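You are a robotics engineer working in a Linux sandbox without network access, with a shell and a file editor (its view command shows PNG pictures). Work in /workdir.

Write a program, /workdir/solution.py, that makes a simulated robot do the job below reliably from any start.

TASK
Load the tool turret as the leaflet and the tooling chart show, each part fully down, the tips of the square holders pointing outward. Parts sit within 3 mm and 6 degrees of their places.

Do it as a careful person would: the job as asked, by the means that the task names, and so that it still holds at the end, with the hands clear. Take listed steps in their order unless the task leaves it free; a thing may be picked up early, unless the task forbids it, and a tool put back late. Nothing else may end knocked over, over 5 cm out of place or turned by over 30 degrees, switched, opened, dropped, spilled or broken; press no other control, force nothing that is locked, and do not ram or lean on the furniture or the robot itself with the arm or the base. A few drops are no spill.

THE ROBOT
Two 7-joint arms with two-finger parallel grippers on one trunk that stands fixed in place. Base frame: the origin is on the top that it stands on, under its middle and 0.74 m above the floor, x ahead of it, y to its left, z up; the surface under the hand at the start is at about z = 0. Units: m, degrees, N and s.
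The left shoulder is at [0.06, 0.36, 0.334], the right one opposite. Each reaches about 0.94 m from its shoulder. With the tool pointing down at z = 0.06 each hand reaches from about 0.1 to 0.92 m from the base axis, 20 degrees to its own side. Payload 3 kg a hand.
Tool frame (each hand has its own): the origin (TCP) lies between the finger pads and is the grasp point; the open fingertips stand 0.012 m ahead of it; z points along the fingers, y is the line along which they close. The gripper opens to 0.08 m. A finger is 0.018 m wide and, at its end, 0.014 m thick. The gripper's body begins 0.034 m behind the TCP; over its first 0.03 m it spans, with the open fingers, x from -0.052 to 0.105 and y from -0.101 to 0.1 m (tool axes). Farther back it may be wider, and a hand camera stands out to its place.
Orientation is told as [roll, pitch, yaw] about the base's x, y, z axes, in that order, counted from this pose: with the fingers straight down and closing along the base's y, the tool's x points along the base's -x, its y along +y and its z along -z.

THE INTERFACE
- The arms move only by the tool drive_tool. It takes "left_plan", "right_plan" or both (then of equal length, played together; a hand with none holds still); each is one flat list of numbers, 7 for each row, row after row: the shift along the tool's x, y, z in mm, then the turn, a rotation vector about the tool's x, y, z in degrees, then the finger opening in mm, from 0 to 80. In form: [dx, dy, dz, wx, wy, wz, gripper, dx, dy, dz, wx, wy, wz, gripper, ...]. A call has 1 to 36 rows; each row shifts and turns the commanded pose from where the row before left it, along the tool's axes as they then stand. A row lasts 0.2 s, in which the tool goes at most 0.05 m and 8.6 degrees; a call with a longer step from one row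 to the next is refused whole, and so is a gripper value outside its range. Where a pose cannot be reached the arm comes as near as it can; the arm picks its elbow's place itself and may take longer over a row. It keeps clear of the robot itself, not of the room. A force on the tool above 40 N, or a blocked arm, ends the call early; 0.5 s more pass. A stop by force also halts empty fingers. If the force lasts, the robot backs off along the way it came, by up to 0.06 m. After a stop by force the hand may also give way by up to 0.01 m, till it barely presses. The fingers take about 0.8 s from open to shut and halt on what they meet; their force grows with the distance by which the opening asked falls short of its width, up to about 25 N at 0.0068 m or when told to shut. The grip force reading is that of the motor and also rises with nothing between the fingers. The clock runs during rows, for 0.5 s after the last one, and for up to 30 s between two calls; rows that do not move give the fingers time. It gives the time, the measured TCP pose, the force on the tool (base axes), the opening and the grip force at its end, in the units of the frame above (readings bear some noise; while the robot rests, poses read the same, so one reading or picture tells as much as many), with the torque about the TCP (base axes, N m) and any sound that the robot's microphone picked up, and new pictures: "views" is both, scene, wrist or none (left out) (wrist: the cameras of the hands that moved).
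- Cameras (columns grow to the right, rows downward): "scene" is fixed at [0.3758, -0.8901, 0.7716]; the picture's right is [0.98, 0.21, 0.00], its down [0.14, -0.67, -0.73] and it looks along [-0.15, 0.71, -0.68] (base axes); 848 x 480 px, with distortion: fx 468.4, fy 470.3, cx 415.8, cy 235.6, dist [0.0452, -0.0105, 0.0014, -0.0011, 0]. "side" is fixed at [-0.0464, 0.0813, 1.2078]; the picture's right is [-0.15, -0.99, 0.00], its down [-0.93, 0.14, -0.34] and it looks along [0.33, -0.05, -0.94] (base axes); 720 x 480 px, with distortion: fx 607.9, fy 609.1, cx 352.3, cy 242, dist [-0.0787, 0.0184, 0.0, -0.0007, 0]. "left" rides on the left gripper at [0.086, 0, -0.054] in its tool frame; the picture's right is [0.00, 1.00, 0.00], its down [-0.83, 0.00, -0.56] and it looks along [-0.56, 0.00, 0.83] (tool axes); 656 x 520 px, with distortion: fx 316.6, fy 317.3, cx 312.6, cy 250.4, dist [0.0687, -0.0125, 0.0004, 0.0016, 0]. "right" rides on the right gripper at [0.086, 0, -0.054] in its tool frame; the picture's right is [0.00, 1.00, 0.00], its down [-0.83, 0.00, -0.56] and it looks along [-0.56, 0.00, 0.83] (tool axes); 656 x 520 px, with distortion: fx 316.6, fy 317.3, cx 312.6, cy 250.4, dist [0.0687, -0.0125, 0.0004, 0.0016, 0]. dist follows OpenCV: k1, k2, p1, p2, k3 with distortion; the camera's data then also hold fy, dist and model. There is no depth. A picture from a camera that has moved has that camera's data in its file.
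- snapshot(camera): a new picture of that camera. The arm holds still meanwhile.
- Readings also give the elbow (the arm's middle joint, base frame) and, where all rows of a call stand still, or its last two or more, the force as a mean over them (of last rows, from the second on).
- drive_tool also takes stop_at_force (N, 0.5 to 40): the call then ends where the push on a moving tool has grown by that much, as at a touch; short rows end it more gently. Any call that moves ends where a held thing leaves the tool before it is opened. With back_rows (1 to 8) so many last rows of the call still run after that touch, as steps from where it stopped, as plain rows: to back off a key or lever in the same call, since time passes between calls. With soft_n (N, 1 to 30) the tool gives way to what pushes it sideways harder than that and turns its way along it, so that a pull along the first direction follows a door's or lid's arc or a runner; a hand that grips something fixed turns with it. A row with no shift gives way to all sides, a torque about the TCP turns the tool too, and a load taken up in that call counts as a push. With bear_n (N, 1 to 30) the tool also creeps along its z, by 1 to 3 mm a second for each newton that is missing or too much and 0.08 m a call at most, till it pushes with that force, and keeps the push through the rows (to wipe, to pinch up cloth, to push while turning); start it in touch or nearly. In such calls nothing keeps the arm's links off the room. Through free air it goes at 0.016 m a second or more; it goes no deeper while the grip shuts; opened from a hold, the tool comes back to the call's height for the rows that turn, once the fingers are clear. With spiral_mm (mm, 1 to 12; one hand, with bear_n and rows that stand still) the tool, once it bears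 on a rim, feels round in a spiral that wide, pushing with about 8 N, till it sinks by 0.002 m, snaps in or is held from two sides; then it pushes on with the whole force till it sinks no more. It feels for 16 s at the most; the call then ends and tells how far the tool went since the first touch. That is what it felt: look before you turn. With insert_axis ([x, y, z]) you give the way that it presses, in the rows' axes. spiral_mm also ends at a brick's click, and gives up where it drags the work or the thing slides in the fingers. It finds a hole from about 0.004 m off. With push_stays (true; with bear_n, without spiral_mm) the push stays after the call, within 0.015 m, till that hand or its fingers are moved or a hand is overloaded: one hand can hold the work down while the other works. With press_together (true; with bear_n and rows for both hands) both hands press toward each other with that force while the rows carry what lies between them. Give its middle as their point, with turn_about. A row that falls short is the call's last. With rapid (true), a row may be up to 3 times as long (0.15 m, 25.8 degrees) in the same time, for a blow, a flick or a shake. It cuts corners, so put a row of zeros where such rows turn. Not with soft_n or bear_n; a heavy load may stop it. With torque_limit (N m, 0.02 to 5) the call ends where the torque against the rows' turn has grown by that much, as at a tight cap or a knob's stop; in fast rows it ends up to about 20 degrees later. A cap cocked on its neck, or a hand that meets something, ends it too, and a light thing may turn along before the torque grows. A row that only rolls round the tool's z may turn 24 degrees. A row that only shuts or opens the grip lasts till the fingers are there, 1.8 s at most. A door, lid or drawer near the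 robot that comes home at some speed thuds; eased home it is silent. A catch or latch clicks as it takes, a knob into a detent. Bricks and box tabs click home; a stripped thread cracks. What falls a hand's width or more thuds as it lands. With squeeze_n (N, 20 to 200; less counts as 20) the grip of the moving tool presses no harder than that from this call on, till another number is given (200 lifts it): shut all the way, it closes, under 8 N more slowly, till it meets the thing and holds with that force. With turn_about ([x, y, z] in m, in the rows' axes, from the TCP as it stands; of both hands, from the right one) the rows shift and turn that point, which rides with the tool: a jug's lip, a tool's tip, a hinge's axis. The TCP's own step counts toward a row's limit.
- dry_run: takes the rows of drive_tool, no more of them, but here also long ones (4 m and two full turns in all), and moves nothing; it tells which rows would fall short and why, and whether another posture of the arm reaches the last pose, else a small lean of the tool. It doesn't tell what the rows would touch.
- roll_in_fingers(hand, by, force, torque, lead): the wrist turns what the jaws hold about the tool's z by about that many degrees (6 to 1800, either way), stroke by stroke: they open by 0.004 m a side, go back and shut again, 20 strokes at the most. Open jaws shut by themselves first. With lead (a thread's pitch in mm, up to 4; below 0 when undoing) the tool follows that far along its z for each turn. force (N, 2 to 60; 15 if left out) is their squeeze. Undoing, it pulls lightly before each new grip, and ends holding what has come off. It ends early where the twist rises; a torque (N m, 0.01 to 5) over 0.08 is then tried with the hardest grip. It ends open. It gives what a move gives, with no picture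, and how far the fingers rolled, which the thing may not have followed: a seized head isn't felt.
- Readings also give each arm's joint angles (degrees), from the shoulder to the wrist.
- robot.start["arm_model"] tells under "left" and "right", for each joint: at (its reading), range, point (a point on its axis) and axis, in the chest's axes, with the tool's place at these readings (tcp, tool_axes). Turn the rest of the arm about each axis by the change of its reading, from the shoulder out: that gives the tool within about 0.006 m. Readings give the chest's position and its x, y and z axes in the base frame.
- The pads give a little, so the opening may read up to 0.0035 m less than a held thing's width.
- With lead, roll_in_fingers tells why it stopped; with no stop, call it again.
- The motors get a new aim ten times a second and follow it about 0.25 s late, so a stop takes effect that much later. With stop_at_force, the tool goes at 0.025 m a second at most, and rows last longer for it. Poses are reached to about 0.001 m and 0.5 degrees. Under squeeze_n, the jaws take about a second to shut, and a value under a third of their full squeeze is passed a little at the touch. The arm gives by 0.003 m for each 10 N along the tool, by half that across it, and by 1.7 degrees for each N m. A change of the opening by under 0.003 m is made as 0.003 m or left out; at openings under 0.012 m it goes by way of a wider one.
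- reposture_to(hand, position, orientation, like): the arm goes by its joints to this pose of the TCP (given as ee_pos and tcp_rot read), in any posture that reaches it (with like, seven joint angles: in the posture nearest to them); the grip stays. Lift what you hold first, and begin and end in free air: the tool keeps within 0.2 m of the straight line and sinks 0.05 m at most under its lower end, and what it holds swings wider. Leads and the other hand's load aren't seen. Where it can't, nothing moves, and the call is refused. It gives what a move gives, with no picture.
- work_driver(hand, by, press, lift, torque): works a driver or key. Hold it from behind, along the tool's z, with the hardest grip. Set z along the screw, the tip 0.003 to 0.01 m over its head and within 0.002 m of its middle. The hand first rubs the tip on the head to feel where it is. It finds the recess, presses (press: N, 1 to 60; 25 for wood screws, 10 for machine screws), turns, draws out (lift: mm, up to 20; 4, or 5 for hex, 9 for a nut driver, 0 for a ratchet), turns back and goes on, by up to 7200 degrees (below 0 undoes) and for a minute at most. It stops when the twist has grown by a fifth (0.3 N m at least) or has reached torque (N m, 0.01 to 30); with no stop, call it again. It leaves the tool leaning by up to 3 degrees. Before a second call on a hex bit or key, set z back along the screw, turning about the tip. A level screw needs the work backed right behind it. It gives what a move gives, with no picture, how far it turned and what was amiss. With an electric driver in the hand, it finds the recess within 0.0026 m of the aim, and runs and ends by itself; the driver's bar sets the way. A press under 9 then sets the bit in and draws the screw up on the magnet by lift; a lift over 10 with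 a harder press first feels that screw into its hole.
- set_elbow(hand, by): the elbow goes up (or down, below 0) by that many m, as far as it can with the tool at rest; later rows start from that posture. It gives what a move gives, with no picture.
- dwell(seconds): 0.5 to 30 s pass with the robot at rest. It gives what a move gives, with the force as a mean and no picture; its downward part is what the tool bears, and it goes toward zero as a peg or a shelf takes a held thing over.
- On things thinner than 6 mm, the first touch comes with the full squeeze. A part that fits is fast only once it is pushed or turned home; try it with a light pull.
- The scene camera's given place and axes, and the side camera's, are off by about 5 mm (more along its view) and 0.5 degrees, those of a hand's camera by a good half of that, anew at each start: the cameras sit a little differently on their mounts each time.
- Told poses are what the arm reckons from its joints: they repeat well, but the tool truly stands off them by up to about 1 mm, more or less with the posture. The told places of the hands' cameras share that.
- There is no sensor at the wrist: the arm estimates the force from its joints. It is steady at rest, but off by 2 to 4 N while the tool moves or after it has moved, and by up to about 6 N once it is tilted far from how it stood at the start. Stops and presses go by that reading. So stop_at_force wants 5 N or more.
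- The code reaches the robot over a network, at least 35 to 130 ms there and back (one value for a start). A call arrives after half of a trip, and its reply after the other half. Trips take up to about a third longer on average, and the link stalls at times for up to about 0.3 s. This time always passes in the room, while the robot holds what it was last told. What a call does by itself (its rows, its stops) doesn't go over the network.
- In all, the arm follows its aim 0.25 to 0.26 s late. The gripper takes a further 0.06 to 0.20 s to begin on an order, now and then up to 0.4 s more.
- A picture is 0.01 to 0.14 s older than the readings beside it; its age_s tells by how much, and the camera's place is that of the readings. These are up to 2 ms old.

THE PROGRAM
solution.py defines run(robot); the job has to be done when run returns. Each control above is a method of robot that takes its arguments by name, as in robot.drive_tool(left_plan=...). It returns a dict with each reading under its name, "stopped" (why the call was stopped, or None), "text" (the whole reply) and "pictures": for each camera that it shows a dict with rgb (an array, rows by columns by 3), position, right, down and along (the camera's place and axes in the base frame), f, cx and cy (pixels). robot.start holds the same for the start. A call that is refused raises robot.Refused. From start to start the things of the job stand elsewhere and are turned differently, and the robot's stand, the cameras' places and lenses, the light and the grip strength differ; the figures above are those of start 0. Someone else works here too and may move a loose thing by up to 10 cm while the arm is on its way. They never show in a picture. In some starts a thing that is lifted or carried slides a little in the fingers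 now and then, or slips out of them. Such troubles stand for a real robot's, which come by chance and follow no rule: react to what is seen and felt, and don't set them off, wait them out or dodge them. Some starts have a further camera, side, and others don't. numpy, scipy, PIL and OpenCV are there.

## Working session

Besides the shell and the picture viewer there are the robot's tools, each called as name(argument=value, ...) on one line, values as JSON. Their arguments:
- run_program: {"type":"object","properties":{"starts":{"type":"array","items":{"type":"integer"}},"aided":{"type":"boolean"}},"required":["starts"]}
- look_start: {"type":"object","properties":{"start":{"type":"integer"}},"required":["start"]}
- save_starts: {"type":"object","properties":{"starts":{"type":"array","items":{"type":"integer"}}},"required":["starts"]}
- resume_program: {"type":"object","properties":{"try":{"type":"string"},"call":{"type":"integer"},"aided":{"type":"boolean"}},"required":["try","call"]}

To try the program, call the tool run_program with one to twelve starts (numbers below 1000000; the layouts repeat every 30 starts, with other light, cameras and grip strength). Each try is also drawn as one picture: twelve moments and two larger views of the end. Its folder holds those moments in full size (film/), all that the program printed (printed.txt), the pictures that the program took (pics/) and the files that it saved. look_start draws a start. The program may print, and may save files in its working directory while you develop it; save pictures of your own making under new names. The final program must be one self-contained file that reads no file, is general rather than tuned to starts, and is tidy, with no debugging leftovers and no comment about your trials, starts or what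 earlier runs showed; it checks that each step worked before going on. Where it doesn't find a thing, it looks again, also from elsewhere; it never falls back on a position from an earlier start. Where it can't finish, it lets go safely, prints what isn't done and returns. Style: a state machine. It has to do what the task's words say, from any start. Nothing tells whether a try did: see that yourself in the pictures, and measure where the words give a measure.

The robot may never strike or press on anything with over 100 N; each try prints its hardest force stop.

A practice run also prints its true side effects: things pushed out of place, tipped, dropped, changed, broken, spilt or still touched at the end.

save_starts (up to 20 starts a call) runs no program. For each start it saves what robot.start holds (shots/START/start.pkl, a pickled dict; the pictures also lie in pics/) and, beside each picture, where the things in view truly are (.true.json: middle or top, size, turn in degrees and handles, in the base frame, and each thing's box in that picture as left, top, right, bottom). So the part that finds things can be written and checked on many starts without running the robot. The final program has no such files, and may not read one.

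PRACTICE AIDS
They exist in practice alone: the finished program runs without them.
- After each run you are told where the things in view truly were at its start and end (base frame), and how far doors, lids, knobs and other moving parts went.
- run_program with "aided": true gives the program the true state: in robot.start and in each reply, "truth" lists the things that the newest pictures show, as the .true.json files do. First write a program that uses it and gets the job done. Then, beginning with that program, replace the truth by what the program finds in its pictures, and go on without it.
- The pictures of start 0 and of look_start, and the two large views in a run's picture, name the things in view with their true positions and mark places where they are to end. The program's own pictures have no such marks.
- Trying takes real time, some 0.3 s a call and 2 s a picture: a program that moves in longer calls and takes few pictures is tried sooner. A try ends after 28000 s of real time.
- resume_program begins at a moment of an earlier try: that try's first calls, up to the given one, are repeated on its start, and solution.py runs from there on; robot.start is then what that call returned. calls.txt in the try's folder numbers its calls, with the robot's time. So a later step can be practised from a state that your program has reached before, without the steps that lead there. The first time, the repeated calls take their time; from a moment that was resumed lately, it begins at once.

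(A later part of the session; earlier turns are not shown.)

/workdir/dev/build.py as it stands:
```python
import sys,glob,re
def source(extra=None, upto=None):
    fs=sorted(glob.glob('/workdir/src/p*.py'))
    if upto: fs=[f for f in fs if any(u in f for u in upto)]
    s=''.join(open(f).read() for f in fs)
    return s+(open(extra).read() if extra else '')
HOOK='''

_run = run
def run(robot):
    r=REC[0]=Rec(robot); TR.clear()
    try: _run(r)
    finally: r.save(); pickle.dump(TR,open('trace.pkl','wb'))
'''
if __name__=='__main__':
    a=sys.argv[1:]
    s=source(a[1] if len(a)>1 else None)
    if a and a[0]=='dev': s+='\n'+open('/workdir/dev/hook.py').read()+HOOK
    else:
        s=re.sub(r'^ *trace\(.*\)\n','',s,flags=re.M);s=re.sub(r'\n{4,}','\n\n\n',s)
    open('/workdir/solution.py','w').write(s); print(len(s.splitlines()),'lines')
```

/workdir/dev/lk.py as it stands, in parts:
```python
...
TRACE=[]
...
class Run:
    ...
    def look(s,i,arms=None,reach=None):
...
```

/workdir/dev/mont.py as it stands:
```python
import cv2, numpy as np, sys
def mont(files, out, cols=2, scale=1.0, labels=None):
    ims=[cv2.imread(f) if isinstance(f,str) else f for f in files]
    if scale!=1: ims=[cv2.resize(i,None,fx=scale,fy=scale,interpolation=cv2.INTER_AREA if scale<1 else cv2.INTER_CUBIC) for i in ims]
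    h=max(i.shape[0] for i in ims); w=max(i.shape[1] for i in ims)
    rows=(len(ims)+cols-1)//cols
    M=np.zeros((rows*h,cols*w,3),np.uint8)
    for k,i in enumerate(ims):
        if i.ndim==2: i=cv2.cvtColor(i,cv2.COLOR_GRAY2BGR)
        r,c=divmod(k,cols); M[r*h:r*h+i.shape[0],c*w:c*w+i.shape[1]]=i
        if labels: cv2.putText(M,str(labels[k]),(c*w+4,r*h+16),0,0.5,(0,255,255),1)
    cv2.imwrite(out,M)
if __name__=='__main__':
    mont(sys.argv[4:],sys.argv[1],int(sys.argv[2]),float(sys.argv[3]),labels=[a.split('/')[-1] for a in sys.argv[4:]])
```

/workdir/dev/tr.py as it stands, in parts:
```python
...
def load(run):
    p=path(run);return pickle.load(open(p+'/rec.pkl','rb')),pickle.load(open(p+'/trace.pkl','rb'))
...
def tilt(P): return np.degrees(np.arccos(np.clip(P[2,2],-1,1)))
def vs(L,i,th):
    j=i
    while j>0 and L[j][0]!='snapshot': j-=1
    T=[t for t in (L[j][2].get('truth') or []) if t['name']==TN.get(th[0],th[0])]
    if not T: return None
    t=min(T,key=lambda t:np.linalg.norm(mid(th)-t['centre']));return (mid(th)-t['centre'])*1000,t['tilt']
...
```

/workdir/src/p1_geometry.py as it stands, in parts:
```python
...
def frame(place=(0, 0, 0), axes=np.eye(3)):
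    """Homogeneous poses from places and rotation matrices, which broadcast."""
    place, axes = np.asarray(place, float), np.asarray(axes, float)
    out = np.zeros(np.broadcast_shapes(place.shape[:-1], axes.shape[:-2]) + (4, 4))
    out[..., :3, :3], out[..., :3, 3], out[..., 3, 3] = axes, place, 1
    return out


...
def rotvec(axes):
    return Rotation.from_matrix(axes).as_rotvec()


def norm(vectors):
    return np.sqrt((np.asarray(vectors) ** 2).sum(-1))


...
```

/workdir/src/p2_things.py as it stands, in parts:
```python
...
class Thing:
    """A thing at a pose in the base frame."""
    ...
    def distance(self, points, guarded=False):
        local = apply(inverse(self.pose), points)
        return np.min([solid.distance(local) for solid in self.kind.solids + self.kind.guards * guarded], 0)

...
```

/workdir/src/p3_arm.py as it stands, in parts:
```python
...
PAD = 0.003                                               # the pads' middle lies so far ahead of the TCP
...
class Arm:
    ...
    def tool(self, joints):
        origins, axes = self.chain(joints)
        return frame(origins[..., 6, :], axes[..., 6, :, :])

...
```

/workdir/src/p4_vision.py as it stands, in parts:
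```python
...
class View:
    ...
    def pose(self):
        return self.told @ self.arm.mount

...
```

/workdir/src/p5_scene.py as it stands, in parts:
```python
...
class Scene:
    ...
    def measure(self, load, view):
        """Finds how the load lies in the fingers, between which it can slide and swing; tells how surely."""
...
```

```bash
cd /workdir/dev; export OMP_NUM_THREADS=1 OPENBLAS_NUM_THREADS=1; cat lk.py; cat crops.py; time python mt.py 022_start143 221 231 234 338 341 362 492 495 779; python mt.py 022_start142 205
```

```text
"""Rebuild the looks of a recorded run."""
import sys,time,os,glob,pickle;sys.path.insert(0,'/workdir/dev')
from build import source
from mont import mont
import tr as TRM
TRACE=[]
def trace(*a): TRACE.append(a)
exec(compile(source(),'sol','exec'))
np.set_printoptions(precision=2,suppress=True,linewidth=190)
KINDS={k.name:k for k in [*PARTS,*FURNITURE,MAST,FOOT]}
class Run:
    def __init__(s,run):
        s.p=TRM.path(run);s.L,s.T=TRM.load(run)
        files=[f for f in sorted(glob.glob(s.p+'/pics/*.png'),key=lambda f:int(os.path.basename(f).split('_')[0])) if not os.path.basename(f).startswith('000_')]
        idx=[i for i,l in enumerate(s.L) if l[0]=='snapshot'];s.files=dict(zip(idx,files));s.snaps={t[0]:t for t in s.T if t[2]=='snap'}
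    def look(s,i,arms=None,reach=None):
        _,_,_,v,scn,*rr=s.snaps[i];j=i;reach=reach or (rr[0] if rr else 0.13 if v['load'] else np.inf)
        while s.L[j][0]=='snapshot' or isinstance(s.L[j][2],str): j-=1
        own=arms is None
        arms=arms or [Arm(h,s.L[0][2]) for h in('left','right')]
        for a in arms: a.read(s.L[j][2])
        k=int(v['arm']=='right');arm=arms[k]
        if own: arm.mount=v['mount'];arm.white=v['white']
        arm.load=v['load'] and Thing(KINDS[v['load'][0]],v['load'][1])
        p=dict(s.L[i][2]['pictures'][arm.name]);p['rgb']=cv2.imread(s.files[i])[:,:,::-1].copy()
        view=View(arm,arms[1-k],p,reach)
        if arm.white is not None: view.develop()
        sc=Scene(arms);sc.things[:]=[Thing(KINDS[n],P) for n,P in scn['things'] if n in KINDS];sc.things+=[Thing(prop(t.kind),t.pose) for t in sc.all(*BOARDS)]
        if scn['bench'] is not None:
            lo,hi=scn['bench'].min(0),scn['bench'].max(0);sc.bench=Thing(Kind('bench',[box(lo[0],hi[0],lo[1],hi[1],-0.001,0,'bench')]));sc.things.append(Thing(Kind('wall',[box(hi[0]+0.015,1,lo[1],hi[1],0,0.9)])))
        view.truth=s.L[i][2].get('truth') or []
        return view,sc,arm
def draw(view,things,z=1,crop=None,dots=True,others=None):
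    im=np.ascontiguousarray(cv2.resize(view.rgb[:,:,::-1],None,fx=z,fy=z,interpolation=cv2.INTER_CUBIC));m=cv2.resize(view.open*1,None,fx=z,fy=z,interpolation=0)==0;im[m]=im[m]*0.7
    for t in things if dots else []:
        p,n,c=view.outline(t,others or things)
        for u,v in ((view.project(apply(t.pose,p))+0.5)*z).astype(int): im[v,u]=(0,255,0) if t.kind in PARTS else (255,0,255)
    if crop: x,y,w,h=(int(c*z) for c in crop);im=im[y:y+h,x:x+w]
    return im
if __name__=='__main__':
    r=Run(sys.argv[1]);ims=[]
    full='-f' in sys.argv
    for i in [int(x) for x in sys.argv[2:] if x[0]!='-']:
        v,sc,arm=r.look(i);th=sc.things+([Thing(arm.load.kind,v.tool@arm.load.pose)] if arm.load else [])
        ims.append(draw(v,th) if full else draw(v,th,2,(215,200,200,290)))
    mont(ims,'/workdir/view/a.png',3 if full else 4)
"""crops of a place in all views of a run that see it: crops.py RUN from to x y z [half]"""
from lk import *
a=sys.argv;r=Run(a[1]);P=np.array(a[4:7],float);half=float(a[7]) if len(a)>7 else 0.09;ims=[]
for i in r.snaps:
    if not int(a[2])<=i<=int(a[3]): continue
    v,sc,arm=r.look(i);u=v.project(P)
    if v.depth(P)<0.04 or (u<0).any() or (u>v.size).any() or norm(v.pose[:3,3]-P)>0.6: continue
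    s=half*v.focal[0]/v.depth(P);M=np.array([[150/s,0,150-u[0]*150/s],[0,150/s,150-u[1]*150/s]])
    im=v.rgb[:,:,::-1].copy();im[~v.open]=im[~v.open]*0.5+(0,0,60)
    im=cv2.warpAffine(im,M,(300,300),flags=cv2.INTER_CUBIC)
    if '-d' in a:
      th=sc.things+([Thing(arm.load.kind,v.tool@arm.load.pose)] if arm.load else [])
      for t in th:
        if t.kind in PARTS and v.flags is not None and norm(t.middle-P)<0.15:
            for x,y in (v.project(apply(t.pose,v.outline(t,th)[0]))@M[:,:2]+M[:,2]).astype(int):
                if 0<=x<300 and 0<=y<300: im[y,x]=(0,255,0)
    cv2.putText(im,f'{i} {arm.name} {norm(v.pose[:3,3]-P):.2f}',(2,14),0,0.45,(0,255,255));ims.append(im)
print(len(ims));mont(ims[:18],'/workdir/view/a.png',6)
022_start143 221 red stopper BAD was [-1.3  2.1  0.7] 100 now [ 0.8 -0.5  0.4] 100/70 [0.9  0.42] [0.9  0.42]
     [ 0.7 -0.4 -0.2] 73 [0.91 0.94 0.52]
     [ 0.8 -0.4 -0.6] 73 [0.93 0.95 0.52]
     [ 1.4 -1.  -0. ] 99 [0.88 0.92 0.4 ]
     [ 1.  -0.6 -0. ] 102 [0.87 0.9  0.43]
     [-2.   2.3  5.6] 145 [0.64 0.79 0.31]
022_start143 231 red stopper BAD was [ 0.  -0.2 -0.2] 0 now [-0.3 -0.  -1.3] 0/30 [0.84 0.39] [0.84 0.39]
     [-1.4  2.  -0.7] 27 [0.27 0.91 0.52]
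     [-1.4  2.  -0.7] 27 [0.27 0.91 0.52]
     [-0.9  1.1 -0.2] 15 [0.25 0.88 0.39]
     [-0.8  0.9 -1.4] 5 [0.21 0.85 0.41]
022_start143 234 red stopper BAD was [-0.3  0.1 -0.4] 0 now [-0.6  0.  -0.7] 0/30 [0.85 0.4 ] [0.85 0.4 ]
     [-1.1  0.9 -1. ] 27 [0.33 0.88 0.56]
     [-1.1  0.9 -1. ] 27 [0.33 0.87 0.56]
     [-2.5  3.3 -0.9] 11 [0.38 0.91 0.44]
     [-0.7  0.2 -1.6] 5 [0.28 0.83 0.41]
022_start143 338 red stopper BAD was [-7.8  0.3 17.3] 70 now [-4.3  1.1 15.1] 149/13 [0.63 0.21] [0.87 0.43]
     [-3.4  1.  10.1] 0 [0.7  0.82 0.4 ]
     [-3.7  1.  11.6] 11 [0.57 0.75 0.39]
     [ 2.6  0.9 -6.1] 18 [0.92 0.93 0.5 ]
     [ 3.1  0.9 -7.6] 18 [0.93 0.94 0.5 ]
     [-1.8  1.  11.7] 127 [0.7  0.82 0.4 ]
     [-4.3  1.1 15.1] 149 [0.79 0.87 0.43]
     [-4.3  1.1 15.1] 149 [0.79 0.87 0.43]
022_start143 341 red stopper BAD was [ 0.8  1.7 18.1] 90 now [ 2.2 -1.3 15.2] 8/33 [0.6 0.3] [0.82 0.5 ]
     [ 2.2 -1.1 15.2] 173 [0.71 0.83 0.48]
     [  2.2  -1.4 -10.2] 144 [0.9  0.92 0.42]
     [ 2.2 -1.6 18.8] 167 [0.51 0.73 0.43]
     [2.2 3.5 7.9] 117 [0.46 0.7  0.38]
     [ 2.2 -3.2  9.4] 18 [0.83 0.89 0.45]
     [ 2.2 -1.3 15.2] 8 [0.7  0.82 0.5 ]
     [ 2.2 -1.3 15.2] 8 [0.7  0.82 0.5 ]
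022_start143 362 red stopper BAD was [ 1.1 -2.6 15.6] 90 now [ 1.  -0.8 -4.6] 118/47 [0.69 0.26] [0.91 0.48]
     [ 1.1 -3.9 13.4] 147 [0.66 0.8  0.46]
     [ 1.  -0.5 -4.6] 129 [0.91 0.93 0.43]
     [ 1.  -0.5 -4.6] 129 [0.91 0.93 0.43]
     [ 1.  -0.8 -4.6] 118 [0.86 0.91 0.48]
     [ 1.1 -3.   8. ] 41 [0.78 0.86 0.45]
     [ 1.1 -2.9 16.2] 19 [0.61 0.77 0.39]
     [ 1.1 -3.3 14.6] 2 [0.71 0.83 0.43]
022_start143 492 round holder BAD was [-3.8  4.  14.5] 90 now [ 0.6  2.8 -2.9] 114/120 [0.55 0.34] [0.96 0.57]
     [ -8.8 -11.8  32.5] 16 [-0.07  0.43  0.46]
     [-11.6 -18.9  43. ] 25 [0.42 0.84 0.27]
     [ 0.6  2.9 -2.9] 114 [0.93 0.95 0.57]
     [ 0.6  2.8 -2.9] 114 [0.93 0.96 0.57]
     [-0.1  1.  -0.2] 132 [0.77 0.81 0.5 ]
022_start143 495 round holder ok  was [-3.9  3.8 15.2] 90 now [ 0.5 -0.   0.2] 121/121 [0.54 0.33] [0.92 0.76]
     [ -9.3 -13.8  36.1] 18 [0.01 0.49 0.38]
     [ -9.2 -14.5  35.6] 16 [-0.09  0.41  0.48]
     [ 0.9  1.4 -1.5] 115 [0.9  0.92 0.63]
     [ 0.5 -0.   0.2] 121 [0.86 0.92 0.76]
     [0.3 0.  0.7] 132 [0.76 0.83 0.49]
022_start143 779 red stopper BAD was [-2.6  0.7  4.3] 90 now [-3.1  1.3  2.2] 90/98 [0.86 0.56] [0.86 0.56]
     [-0.9  0.7  1.3] 87 [0.23 0.9  0.65]
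     [-0.8  0.7  1.2] 87 [0.23 0.91 0.66]
     [ 2.4 -0.3  0.1] 80 [0.25 0.93 0.7 ]
022_start142 205 round holder ok  was [-17.7 -16.3  -3. ] 0 now [-0.7 -0.6  0.8] 53/53 [0.92 0.39] [0.97 0.85]
     [-0.7 -0.6  0.9] 53 [0.43 0.97 0.85]
     [-0.7 -0.6  0.9] 53 [0.43 0.97 0.85]
     [-0.7 -0.6  0.8] 53 [0.43 0.97 0.85]
real	0m4.292s
user	0m4.226s
sys	0m0.096s
```

```bash
cd /workdir/dev; export OMP_NUM_THREADS=1 OPENBLAS_NUM_THREADS=1; ls ../runs; cat tr.py; cat build.py
```

```text
002_start1
004_start0
005_start0
006_start0
007_start15
007_start3
008_start1
008_start13
008_start15
008_start22
008_start23
008_start25
008_start27
008_start28
008_start3
008_start4
008_start7
008_start8
009_start10
009_start11
009_start12
009_start14
009_start2
009_start30
009_start5
009_start6
009_start9
010_start16
010_start17
010_start18
010_start19
010_start20
010_start21
010_start24
010_start26
010_start29
011_start0
011_start2
012_start0
013_start1
013_start3
013_start5
013_start6
013_start7
013_start9
014_start0
014_start3
015_start22
016_start13
016_start22
016_start23
016_start3
016_start4
016_start8
017_start31
017_start36
018_start100
018_start101
018_start102
018_start104
019_start102
020_start102
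021_start102
022_start123
022_start124
022_start128
022_start142
022_start143
022_start146
"""Print the trace of a run, with the truth beside it.  tr.py RUN [from to] [-g]"""
import sys,pickle,numpy as np,glob
from scipy.spatial.transform import Rotation as R
np.set_printoptions(precision=2,suppress=True,linewidth=200)
TN={'round holder':'round tool holder','square holder':'square tool holder','red stopper':'blanking stopper','sleeve':'reducing sleeve'}
MID={'round holder':(0,0,.034),'square holder':(.012,0,.0325),'red stopper':(0,0,.022),'sleeve':(0,0,.019),'stock stop':(0,0,.034),'twist drill':(0,0,.058),'reamer':(0,0,.045),'boring bar':(0,0,.046),'holder stand':(0,0,.019),'tool stand':(0,0,.016)}
def path(run): return glob.glob(f'/workdir/runs/{run}')[0]
def load(run):
    p=path(run);return pickle.load(open(p+'/rec.pkl','rb')),pickle.load(open(p+'/trace.pkl','rb'))
def mid(th): return (th[1]@np.r_[MID[th[0]],1])[:3]
def tilt(P): return np.degrees(np.arccos(np.clip(P[2,2],-1,1)))
def vs(L,i,th):
    j=i
    while j>0 and L[j][0]!='snapshot': j-=1
    T=[t for t in (L[j][2].get('truth') or []) if t['name']==TN.get(th[0],th[0])]
    if not T: return None
    t=min(T,key=lambda t:np.linalg.norm(mid(th)-t['centre']));return (mid(th)-t['centre'])*1000,t['tilt']
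def err(L,i,th):
    v=vs(L,i,th)
    return '' if v is None else f'err{np.round(v[0],1)} tilt {tilt(th[1]):.1f}/{v[1]}'
if __name__=='__main__':
    a=[x for x in sys.argv[1:] if x[0]!='-'];L,T=load(a[0]);lo,hi=(int(a[1]),int(a[2])) if len(a)>2 else (0,1e9)
    last=lo
    for i,cpu,tag,*x in T:
        if not lo<=i<=hi: continue
        for k in range(last+1,i+1):
            r=L[k][2]
            if isinstance(r,str): 'found no way' in r or print(k,'REFUSED',L[k][0],r[:150])
            elif r.get('stopped'): ('changed by as much' in r['stopped'] or 'it sank' in r['stopped']) or print(k,'STOP',r['stopped'][:90])
        last=i
        if tag=='state':
            if x[0] in('REVIEW','INSPECT','LET_GO','DROPPED','GIVEUP','NUDGE') or '-s' in sys.argv: print(i,f'--{x[0]} cpu {cpu:.0f} real {L[i][3]:.0f}')
        elif tag=='trouble': print(i,'!! TROUBLE',x[1] if x[0] in('Trouble','NoWay') else x[2][-900:])
        elif tag=='plan':
            p=x[0];print(i,'== PLAN',p and f"{p['part'][0]} {np.round(mid(p['part'])*1000)} tilt {tilt(p['part'][1]):.0f} {p['arm']} lean {180-tilt(p['tool']):.0f} cost {p['cost']:.1f} job {p['job']} q {np.round(np.degrees(p['hover'])).astype(int)}")
        elif tag=='confirm' and ('-c' in sys.argv or x[1][2]<0.6 or x[1][3]<0.33): print(i,'confirm',x[0][0],x[1][1:],'moved',np.round((x[0][1]-x[2])[:3,3]*1000,1),err(L,i,x[0]))
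        elif tag=='measure' and '-q' not in sys.argv: print(i,'measure',x[1][1:],'d',np.round((mid(x[0])-mid((x[0][0],x[2])))*1000,1),'rot %.1f'%np.degrees(np.linalg.norm(R.from_matrix(x[0][1][:3,:3]@x[2][:3,:3].T).as_rotvec())),err(L,i,x[0]))
        elif tag=='register' and '-r' in sys.argv: print(i,'register',np.round(x[0]*1000,1),round(x[1],2))
        elif tag=='glance' and (x[1][2]<0.5 or '-g' in sys.argv): print(i,'glance',x[0][0],x[1][1:],err(L,i,x[0]))
        elif tag=='flange' and ('-q' not in sys.argv or abs(x[1]-0.0005)>0.0003): print(i,'flange %.2f'%(x[1]*1000),err(L,i,x[0]))
        elif tag=='grip' and '-q' not in sys.argv: print(i,'grip',x[1],x[2])
        elif tag in('lower','spiral') and ('-q' not in sys.argv or x[1]>0.0012): print(i,tag,'short %.1f'%(x[1]*1000),x[2],(x[0] or '')[31:50])
        elif tag in('lead','socket','settle') and '-l' in sys.argv: print(i,tag,x[0][0],np.round(mid(x[0])*1000) if x[0][0] in MID else '',round(tilt(x[0][1])),*[v[1:] for v in x[1:]])
    print('calls',len(L),'cpu %.0f real %.0f'%(T[-1][1],L[-1][3]))
import sys,glob,re
def source(extra=None, upto=None):
    fs=sorted(glob.glob('/workdir/src/p*.py'))
    if upto: fs=[f for f in fs if any(u in f for u in upto)]
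    s=''.join(open(f).read() for f in fs)
    return s+(open(extra).read() if extra else '')
HOOK='''

_run = run
def run(robot):
    r=REC[0]=Rec(robot); TR.clear()
    try: _run(r)
    finally: r.save(); pickle.dump(TR,open('trace.pkl','wb'))
'''
if __name__=='__main__':
    a=sys.argv[1:]
    s=source(a[1] if len(a)>1 else None)
    if a and a[0]=='dev': s+='\n'+open('/workdir/dev/hook.py').read()+HOOK
    else:
        s=re.sub(r'^ *trace\(.*\)\n','',s,flags=re.M);s=re.sub(r'\n{4,}','\n\n\n',s)
    open('/workdir/solution.py','w').write(s); print(len(s.splitlines()),'lines')
```

```bash
cd /workdir/dev; export OMP_NUM_THREADS=1 OPENBLAS_NUM_THREADS=1; python tr.py 022_start143 0 520 | cut -c1-190 | head -120
```

```text
55 --REVIEW cpu 63 real 231
64 == PLAN square holder [ 391. -283.   33.] tilt 0 left lean 0 cost 2.3 job 1 q [ 50  43  16  87 -14  52  -5]
74 confirm square holder [0.31 0.55 0.52] moved [-0.2 -0.2 -0. ] err[-0.6 -0.3 -0.5] tilt 0.0/0
75 grip 0.04 0.04
77 measure [0.43 0.57 0.5 ] d [ 0.5 -0.3  0.5] rot 0.0 err[-0.6 -0.   0.1] tilt 0.4/0
79 measure [0.23 0.7  0.51] d [ 0.2  1.2 -0.2] rot 0.0 err[-0.1 -0.4  0. ] tilt 0.2/0
82 measure [0.21 0.7  0.54] d [ 0.1 -0.2 -0.1] rot 0.0 err[-0.7 -0.1 -0. ] tilt 0.4/1
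85 lower short 0.0 [-2.2 -1.7 -3.9] 
88 == PLAN square holder [86. 83. 33.] tilt 0 right lean 0 cost 4.0 job 6 q [ -2  50  84 141 -67  57 -85]
101 grip 0.04 0.0398
103 measure [0.28 0.82 0.62] d [ 0.1  0.2 -0.1] rot 0.0 err[-0.5  0.   0.3] tilt 0.2/0
114 measure [0.19 0.76 0.6 ] d [-0.2 -0.1 -0.3] rot 0.0 err[-0.1  0.  -1.3] tilt 0.2/0
117 measure [0.08 0.7  0.63] d [-0.4  0.2 -0.1] rot 0.0 err[-0.4  0.7 -0.9] tilt 0.4/0
119 lower short -0.8 [0.2 0.2 5.7] 
122 == PLAN red stopper [293. 192.  23.] tilt 19 right lean 19 cost 4.5 job 3 q [ 51  36  19  98 -15  67  -9]
128 flange -0.73 err[-0.1 -1.  -0.1] tilt 18.7/159
129 == PLAN red stopper [ 153. -469.   22.] tilt 0 right lean 45 cost 6.5 job 8 q [ 61  77 -84 165  57 104 -53]
138 flange 1.01 err[-0.5 -0.5  0. ] tilt 0.0/0
139 grip 0.02 0.0189
141 measure [0.93 0.95 0.79] d [ 0.2 -1.   0.1] rot 0.0 err[-0.9  0.   0.5] tilt 0.1/0
141 flange 1.09 err[-0.9  0.   0.5] tilt 0.1/0
144 STOP stopped (right hand): the held thing left the tool; the commanded pose is now the measured
144 !! TROUBLE the right arm was stopped (stopped (right hand): the held thing left the tool; the commanded pose is now the measured one)
145 --REVIEW cpu 90 real 405
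182 confirm round holder [-0.38  0.37  0.11] moved [-5.3 -0.6  0. ] err[-40.5 -11.  -14.5] tilt 90.0/0
182 == PLAN red stopper [293. 193.  23.] tilt 161 left lean 26 cost 9.1 job None q [ 68 -11 -24 167 -43  44 -25]
190 flange 0.17 err[-0.3 -0.2 -0.1] tilt 161.3/159
191 grip 0.02 0.0186
193 measure [0.94 0.96 0.68] d [-0.   1.3 -0.6] rot 0.0 err[-0.   0.  -0.9] tilt 161.0/159
193 flange 0.29 err[-0.   0.  -0.9] tilt 161.0/159
200 measure [0.19 0.87 0.71] d [0.2 0.2 0.1] rot 0.0 err[-0.3  0.5  0.3] tilt 100.0/98
203 measure [0.52 0.84 0.6 ] d [-0.3 -0.3  0. ] rot 0.0 err[-0.5 -0.3 -0.5] tilt 100.0/98
205 lower short -1.1 [ 0.4 -0.7  2.4] 
208 confirm red stopper [0.79 0.86 0.29] moved [ 2.2 -3.6  0. ] err[-3.6  4.8  1.2] tilt 100.0/70
208 == PLAN red stopper [503. 517.  17.] tilt 100 left lean 40 cost 6.0 job 3 q [-27  14  -4 142  73  42  37]
214 confirm red stopper [0.63 0.78 0.27] moved [ 1.4 -0.5  0. ] err[-3.3  3.3  1.2] tilt 100.0/70
217 confirm red stopper [0.75 0.83 0.29] moved [ 1.8 -1.4  0. ] err[-1.3  2.1  1.2] tilt 100.0/70
217 flange 2.15 err[-1.3  2.1  1.2] tilt 100.0/70
219 grip 0.02 0.0189
221 measure [0.86 0.9  0.42] d [ 2.1 -2.6 -0.2] rot 0.0 err[ 0.8 -0.5  0.4] tilt 100.0/70
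221 flange 0.59 err[ 0.8 -0.5  0.4] tilt 100.0/70
231 measure [0. 0. 0.] d [0. 0. 0.] rot 0.0 err[ 0.1 -0.5  0. ] tilt 0.3/30
231 measure [0. 0. 0.] d [-7.8 13.4 32.9] rot 90.0 err[-7.8 12.9 32.9] tilt 89.8/30
234 measure [0.26 0.76 0.48] d [-0.3  0.  -0.7] rot 0.0 err[-0.2 -0.1 -0.9] tilt 0.3/30
237 lower short 17.0 [-0.6 -3.8 -1.1] 
240 lower short 8.0 [-0.5 -2.4 -1.5] 
240 !! TROUBLE the red stopper stops 8 mm short
242 measure [0. 0. 0.] d [0. 0. 0.] rot 0.0 err[ 0.5 -4.2 -7.9] tilt 0.5/56
242 measure [0. 0. 0.] d [-7.8 13.7 33.9] rot 90.0 err[-7.2  9.5 26.1] tilt 90.3/56
244 measure [0. 0. 0.] d [0. 0. 0.] rot 0.0 err[ 0.8 -4.9 -7.6] tilt 0.3/56
244 measure [0. 0. 0.] d [-8.1 13.9 33.8] rot 90.0 err[-7.2  9.1 26.2] tilt 89.8/56
247 measure [-0.33  0.42  0.2 ] d [ 1.2  0.8 -0.4] rot 0.0 err[ 2.3 -3.9 -7.9] tilt 0.2/56
247 measure [0. 0. 0.] d [-15.5  27.1  11.2] rot 46.9 err[-13.2  23.2   3.3] tilt 46.8/56
250 lower short 13.2 [ 0.  -4.5  0.1] 
252 lower short -2.4 [-0.6 -0.5  0.6] 
255 confirm red stopper [0.97 0.97 0.28] moved [-5.4  8.5  0. ] err[ -6.8   9.2 -11. ] tilt 0.0/85
255 --REVIEW cpu 125 real 619
266 confirm red stopper [0.7  0.81 0.29] moved [-2.8  0.1 -0. ] err[ -4.1   0.8 -11. ] tilt 0.0/85
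266 == PLAN red stopper [  69. -487.   16.] tilt 70 right lean 42 cost 15.9 job None q [ 12  78 -81 167  61 101 -56]
272 --NUDGE cpu 135 real 657
277 --REVIEW cpu 135 real 665
286 == PLAN red stopper [ 112. -480.   16.] tilt 70 right lean 42 cost 15.9 job None q [ 65  78 -82 166  62 103 -52]
291 --NUDGE cpu 147 real 703
297 --REVIEW cpu 147 real 712
302 == PLAN red stopper [  61. -506.   16.] tilt 70 right lean 50 cost 9.8 job None q [-51  -2 -10 170 -26  61  -6]
309 flange -0.45 err[-0.2 -0.6 -0.5] tilt 70.0/112
310 == PLAN red stopper [  62. -507.   16.] tilt 110 right lean 50 cost 6.5 job None q [-51  -2 -10 170 -26  61  -6]
316 flange 0.48 err[-1.2  0.1 -0.5] tilt 110.0/112
317 grip 0.02 0.0186
319 measure [0.92 0.94 0.89] d [-0.7 -0.1  0. ] rot 0.0 err[-0.5 -0.8  1. ] tilt 109.9/110
319 flange 0.41 err[-0.5 -0.8  1. ] tilt 109.9/110
321 measure [0.77 0.94 0.92] d [0.1 0.1 0.1] rot 0.0 err[ 0.1 -0.6 -0.2] tilt 69.8/70
324 measure [0.93 0.94 0.87] d [ 0.4 -0.   0.3] rot 0.0 err[ 0.1 -0.3 -0.1] tilt 69.9/70
326 lower short 0.2 [1.5 0.9 3.1] 
329 == PLAN red stopper [ 419. -521.   16.] tilt 70 right lean 25 cost 3.8 job 8 q [-19  14  -2 138 -10  53 -12]
335 flange 0.53 err[-0.  -0.8  0.5] tilt 70.0/70
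336 grip 0.02 0.019
338 measure [0.3  0.63 0.21] d [0.8 0.8 0.3] rot 0.0 err[-7.   1.1 17.5] tilt 70.1/13
338 measure [0.51 0.72 0.38] d [ 3.2 -0.1 -3.9] rot 57.2 err[-3.9  1.  13.6] tilt 12.9/13
338 flange -0.84 err[-7.8  0.3 17.3] tilt 70.1/13
341 measure [0.27 0.6  0.3 ] d [ 1.4 -0.8  0. ] rot 0.0 err[ 2.2  0.9 18.1] tilt 89.9/33
341 measure [0.97 0.97 0.47] d [  0.   -1.6 -35.8] rot 54.9 err[  2.2  -0.7 -17.7] tilt 144.8/33
344 !! TROUBLE the right hand was stopped on its way
346 measure [0.33 0.64 0.29] d [ 0.2 -0.2  0. ] rot 0.0 err[ 2.  -1.3 17.4] tilt 90.3/39
346 measure [0.94 0.95 0.4 ] d [  0.   -0.2 -30.8] rot 43.6 err[  2.   -1.5 -13.4] tilt 133.9/39
348 measure [0.34 0.64 0.28] d [-0.4 -0.5  0. ] rot 0.0 err[ 1.7 -1.7 17.6] tilt 90.2/40
348 measure [0.91 0.93 0.37] d [  0.    0.6 -26.3] rot 45.1 err[ 1.8 -1.1 -8.7] tilt 135.3/40
351 !! TROUBLE the right hand was stopped on its way
353 measure [0.42 0.69 0.24] d [-0.3  0.1 -0. ] rot 0.0 err[ 0.9 -3.1 14.9] tilt 90.0/46
353 measure [0.68 0.81 0.34] d [ 0.   2.6 -6.1] rot 56.5 err[ 0.9 -0.5  8.9] tilt 146.5/46
355 measure [0.4  0.67 0.24] d [-0.4 -0.9  0. ] rot 0.0 err[ 1.6 -4.1 15.4] tilt 89.9/46
355 measure [0.88 0.91 0.39] d [  0.    3.3 -19.7] rot 41.3 err[ 1.7 -0.8 -4.3] tilt 131.2/46
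358 !! TROUBLE the right hand was stopped on its way
360 measure [0.38 0.66 0.25] d [ 0.  -1.1  0. ] rot 0.0 err[ 1.7 -4.4 15.6] tilt 90.2/46
360 measure [0.91 0.93 0.39] d [ -0.    3.4 -21.8] rot 40.5 err[ 1.7 -1.  -6.2] tilt 130.7/46
362 measure [0.44 0.69 0.26] d [-0.1  0.3 -0. ] rot 0.0 err[ 1.1 -2.4 15.6] tilt 90.0/47
362 measure [0.91 0.93 0.42] d [ -0.1   1.9 -20. ] rot 39.2 err[ 1.  -0.5 -4.4] tilt 129.2/47
366 !! TROUBLE the right hand was stopped on its way
368 measure [0.5  0.72 0.29] d [-0.4  0.7 -0. ] rot 0.0 err[ 1.1 -4.  11.8] tilt 89.8/59
368 measure [0.7  0.82 0.35] d [ 0.   4.4 -6.2] rot 44.6 err[1.1 0.4 5.5] tilt 134.4/59
370 measure [0.54 0.74 0.33] d [ 0.2  0.2 -0. ] rot 0.0 err[ 1.5 -4.2 12.1] tilt 89.9/59
370 measure [0.92 0.94 0.42] d [  0.    3.2 -17. ] rot 30.6 err[ 1.6 -1.  -4.9] tilt 120.5/59
372 STOP stopped in row 3 (right hand): the held thing left the tool; the commanded pose is now the
372 !! TROUBLE the right hand was stopped on its way
373 --REVIEW cpu 170 real 883
380 == PLAN red stopper [ 392. -441.   16.] tilt 70 right lean 29 cost 9.1 job 8 q [-16   8  -2 145   5  55 -99]
386 flange 0.65 err[-0.8  0.   0.5] tilt 70.0/70
387 grip 0.02 0.0189
389 measure [0.92 0.95 0.84] d [-0.5 -0.1 -0.1] rot 0.0 err[-0.9  0.2  0.3] tilt 69.6/69
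389 flange 1.10 err[-0.9  0.2  0.3] tilt 69.6/69
410 measure [0.9  0.92 0.89] d [ 0.  -0.4  0. ] rot 0.0 err[-0.5 -0.2  0.3] tilt 0.0/1
413 measure [0.92 0.94 0.91] d [ 0.2  0.2 -0. ] rot 0.0 err[-0.9  0.1 -0.5] tilt 0.1/1
416 lower short -0.3 [2.3 0.9 3.3] 
419 == PLAN round holder [365. 172.  34.] tilt 0 right lean 15 cost 2.3 job 2 q [ 37  32  29 107 -36  56 -46]
427 grip 0.039 0.0387
429 measure [0.78 0.92 0.64] d [-0.2  0.1  0.1] rot 0.0 err[-0.2 -0.8  0.5] tilt 0.1/0
433 measure [0.54 0.92 0.6 ] d [-0.3 -0.5 -0.4] rot 0.0 err[-1.3 -1.1  0. ] tilt 0.2/0
436 measure [0.61 0.96 0.64] d [0.6 0.1 0.2] rot 0.0 err[ 0.  -0.8  0.2] tilt 0.3/1
438 lower short -0.3 [ 1.4  3.3 -0.1] 
441 == PLAN round holder [276. 528.  34.] tilt 0 left lean 30 cost 2.6 job 4 q [-38  -6  -4 159   9  57   9]
```

```bash
cd /workdir/dev; export OMP_NUM_THREADS=1 OPENBLAS_NUM_THREADS=1; cat > mt2.py <<'E'
"""collect the swung alternatives of all in-hand views: mt2.py out RUN..."""
from lk import *
out=[]
for run in sys.argv[2:]:
    r=Run(run)
    for i,s in r.snaps.items():
        if not s[3]['load']: continue
        v,sc,arm=r.look(i);load=arm.load;before=v.tool@load.pose;TRACE.clear()
        sc.measure(load,v)
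        def e(P):
            x=TRM.vs(r.L,i,(load.kind.name,P))
            return x and (norm(x[0]),min(abs(TRM.tilt(P)-x[1]),abs(180-TRM.tilt(P)-x[1])))
        pads=(v.tool@frame(PAD*Z))[None,:3,3]
        alts=[(tuple(x[2]),np.degrees(norm(rotvec(x[1].pose[:3,:3]@before[:3,:3].T))),x[1].distance(pads)[0],e(x[1].pose),x[1].middle-Thing(load.kind,before).middle) for x in TRACE if x[0]=='swung']
        out.append((run,i,load.kind.name,tuple(TRACE[0][2]),e(before),alts))
pickle.dump(out,open(sys.argv[1],'wb'))
E
(python mt2.py /tmp/m1.pkl 016_start13 016_start22 016_start23 016_start3 016_start4 016_start8 018_start100 018_start101 > /tmp/m1.log 2>&1 &) ; time python mt2.py /tmp/m2.pkl 018_start102 018_start104 022_start123 022_start124 022_start128 022_start142 022_start143 022_start146; sleep 20; cat /tmp/m1.log; ls -la /tmp/m?.pkl
```

```text
-rw-r--r-- 1 agent agent 159869 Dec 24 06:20 /tmp/m1.pkl
-rw-r--r-- 1 agent agent 259298 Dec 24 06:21 /tmp/m2.pkl
real	2m15.255s
user	2m13.672s
sys	0m1.406s
```

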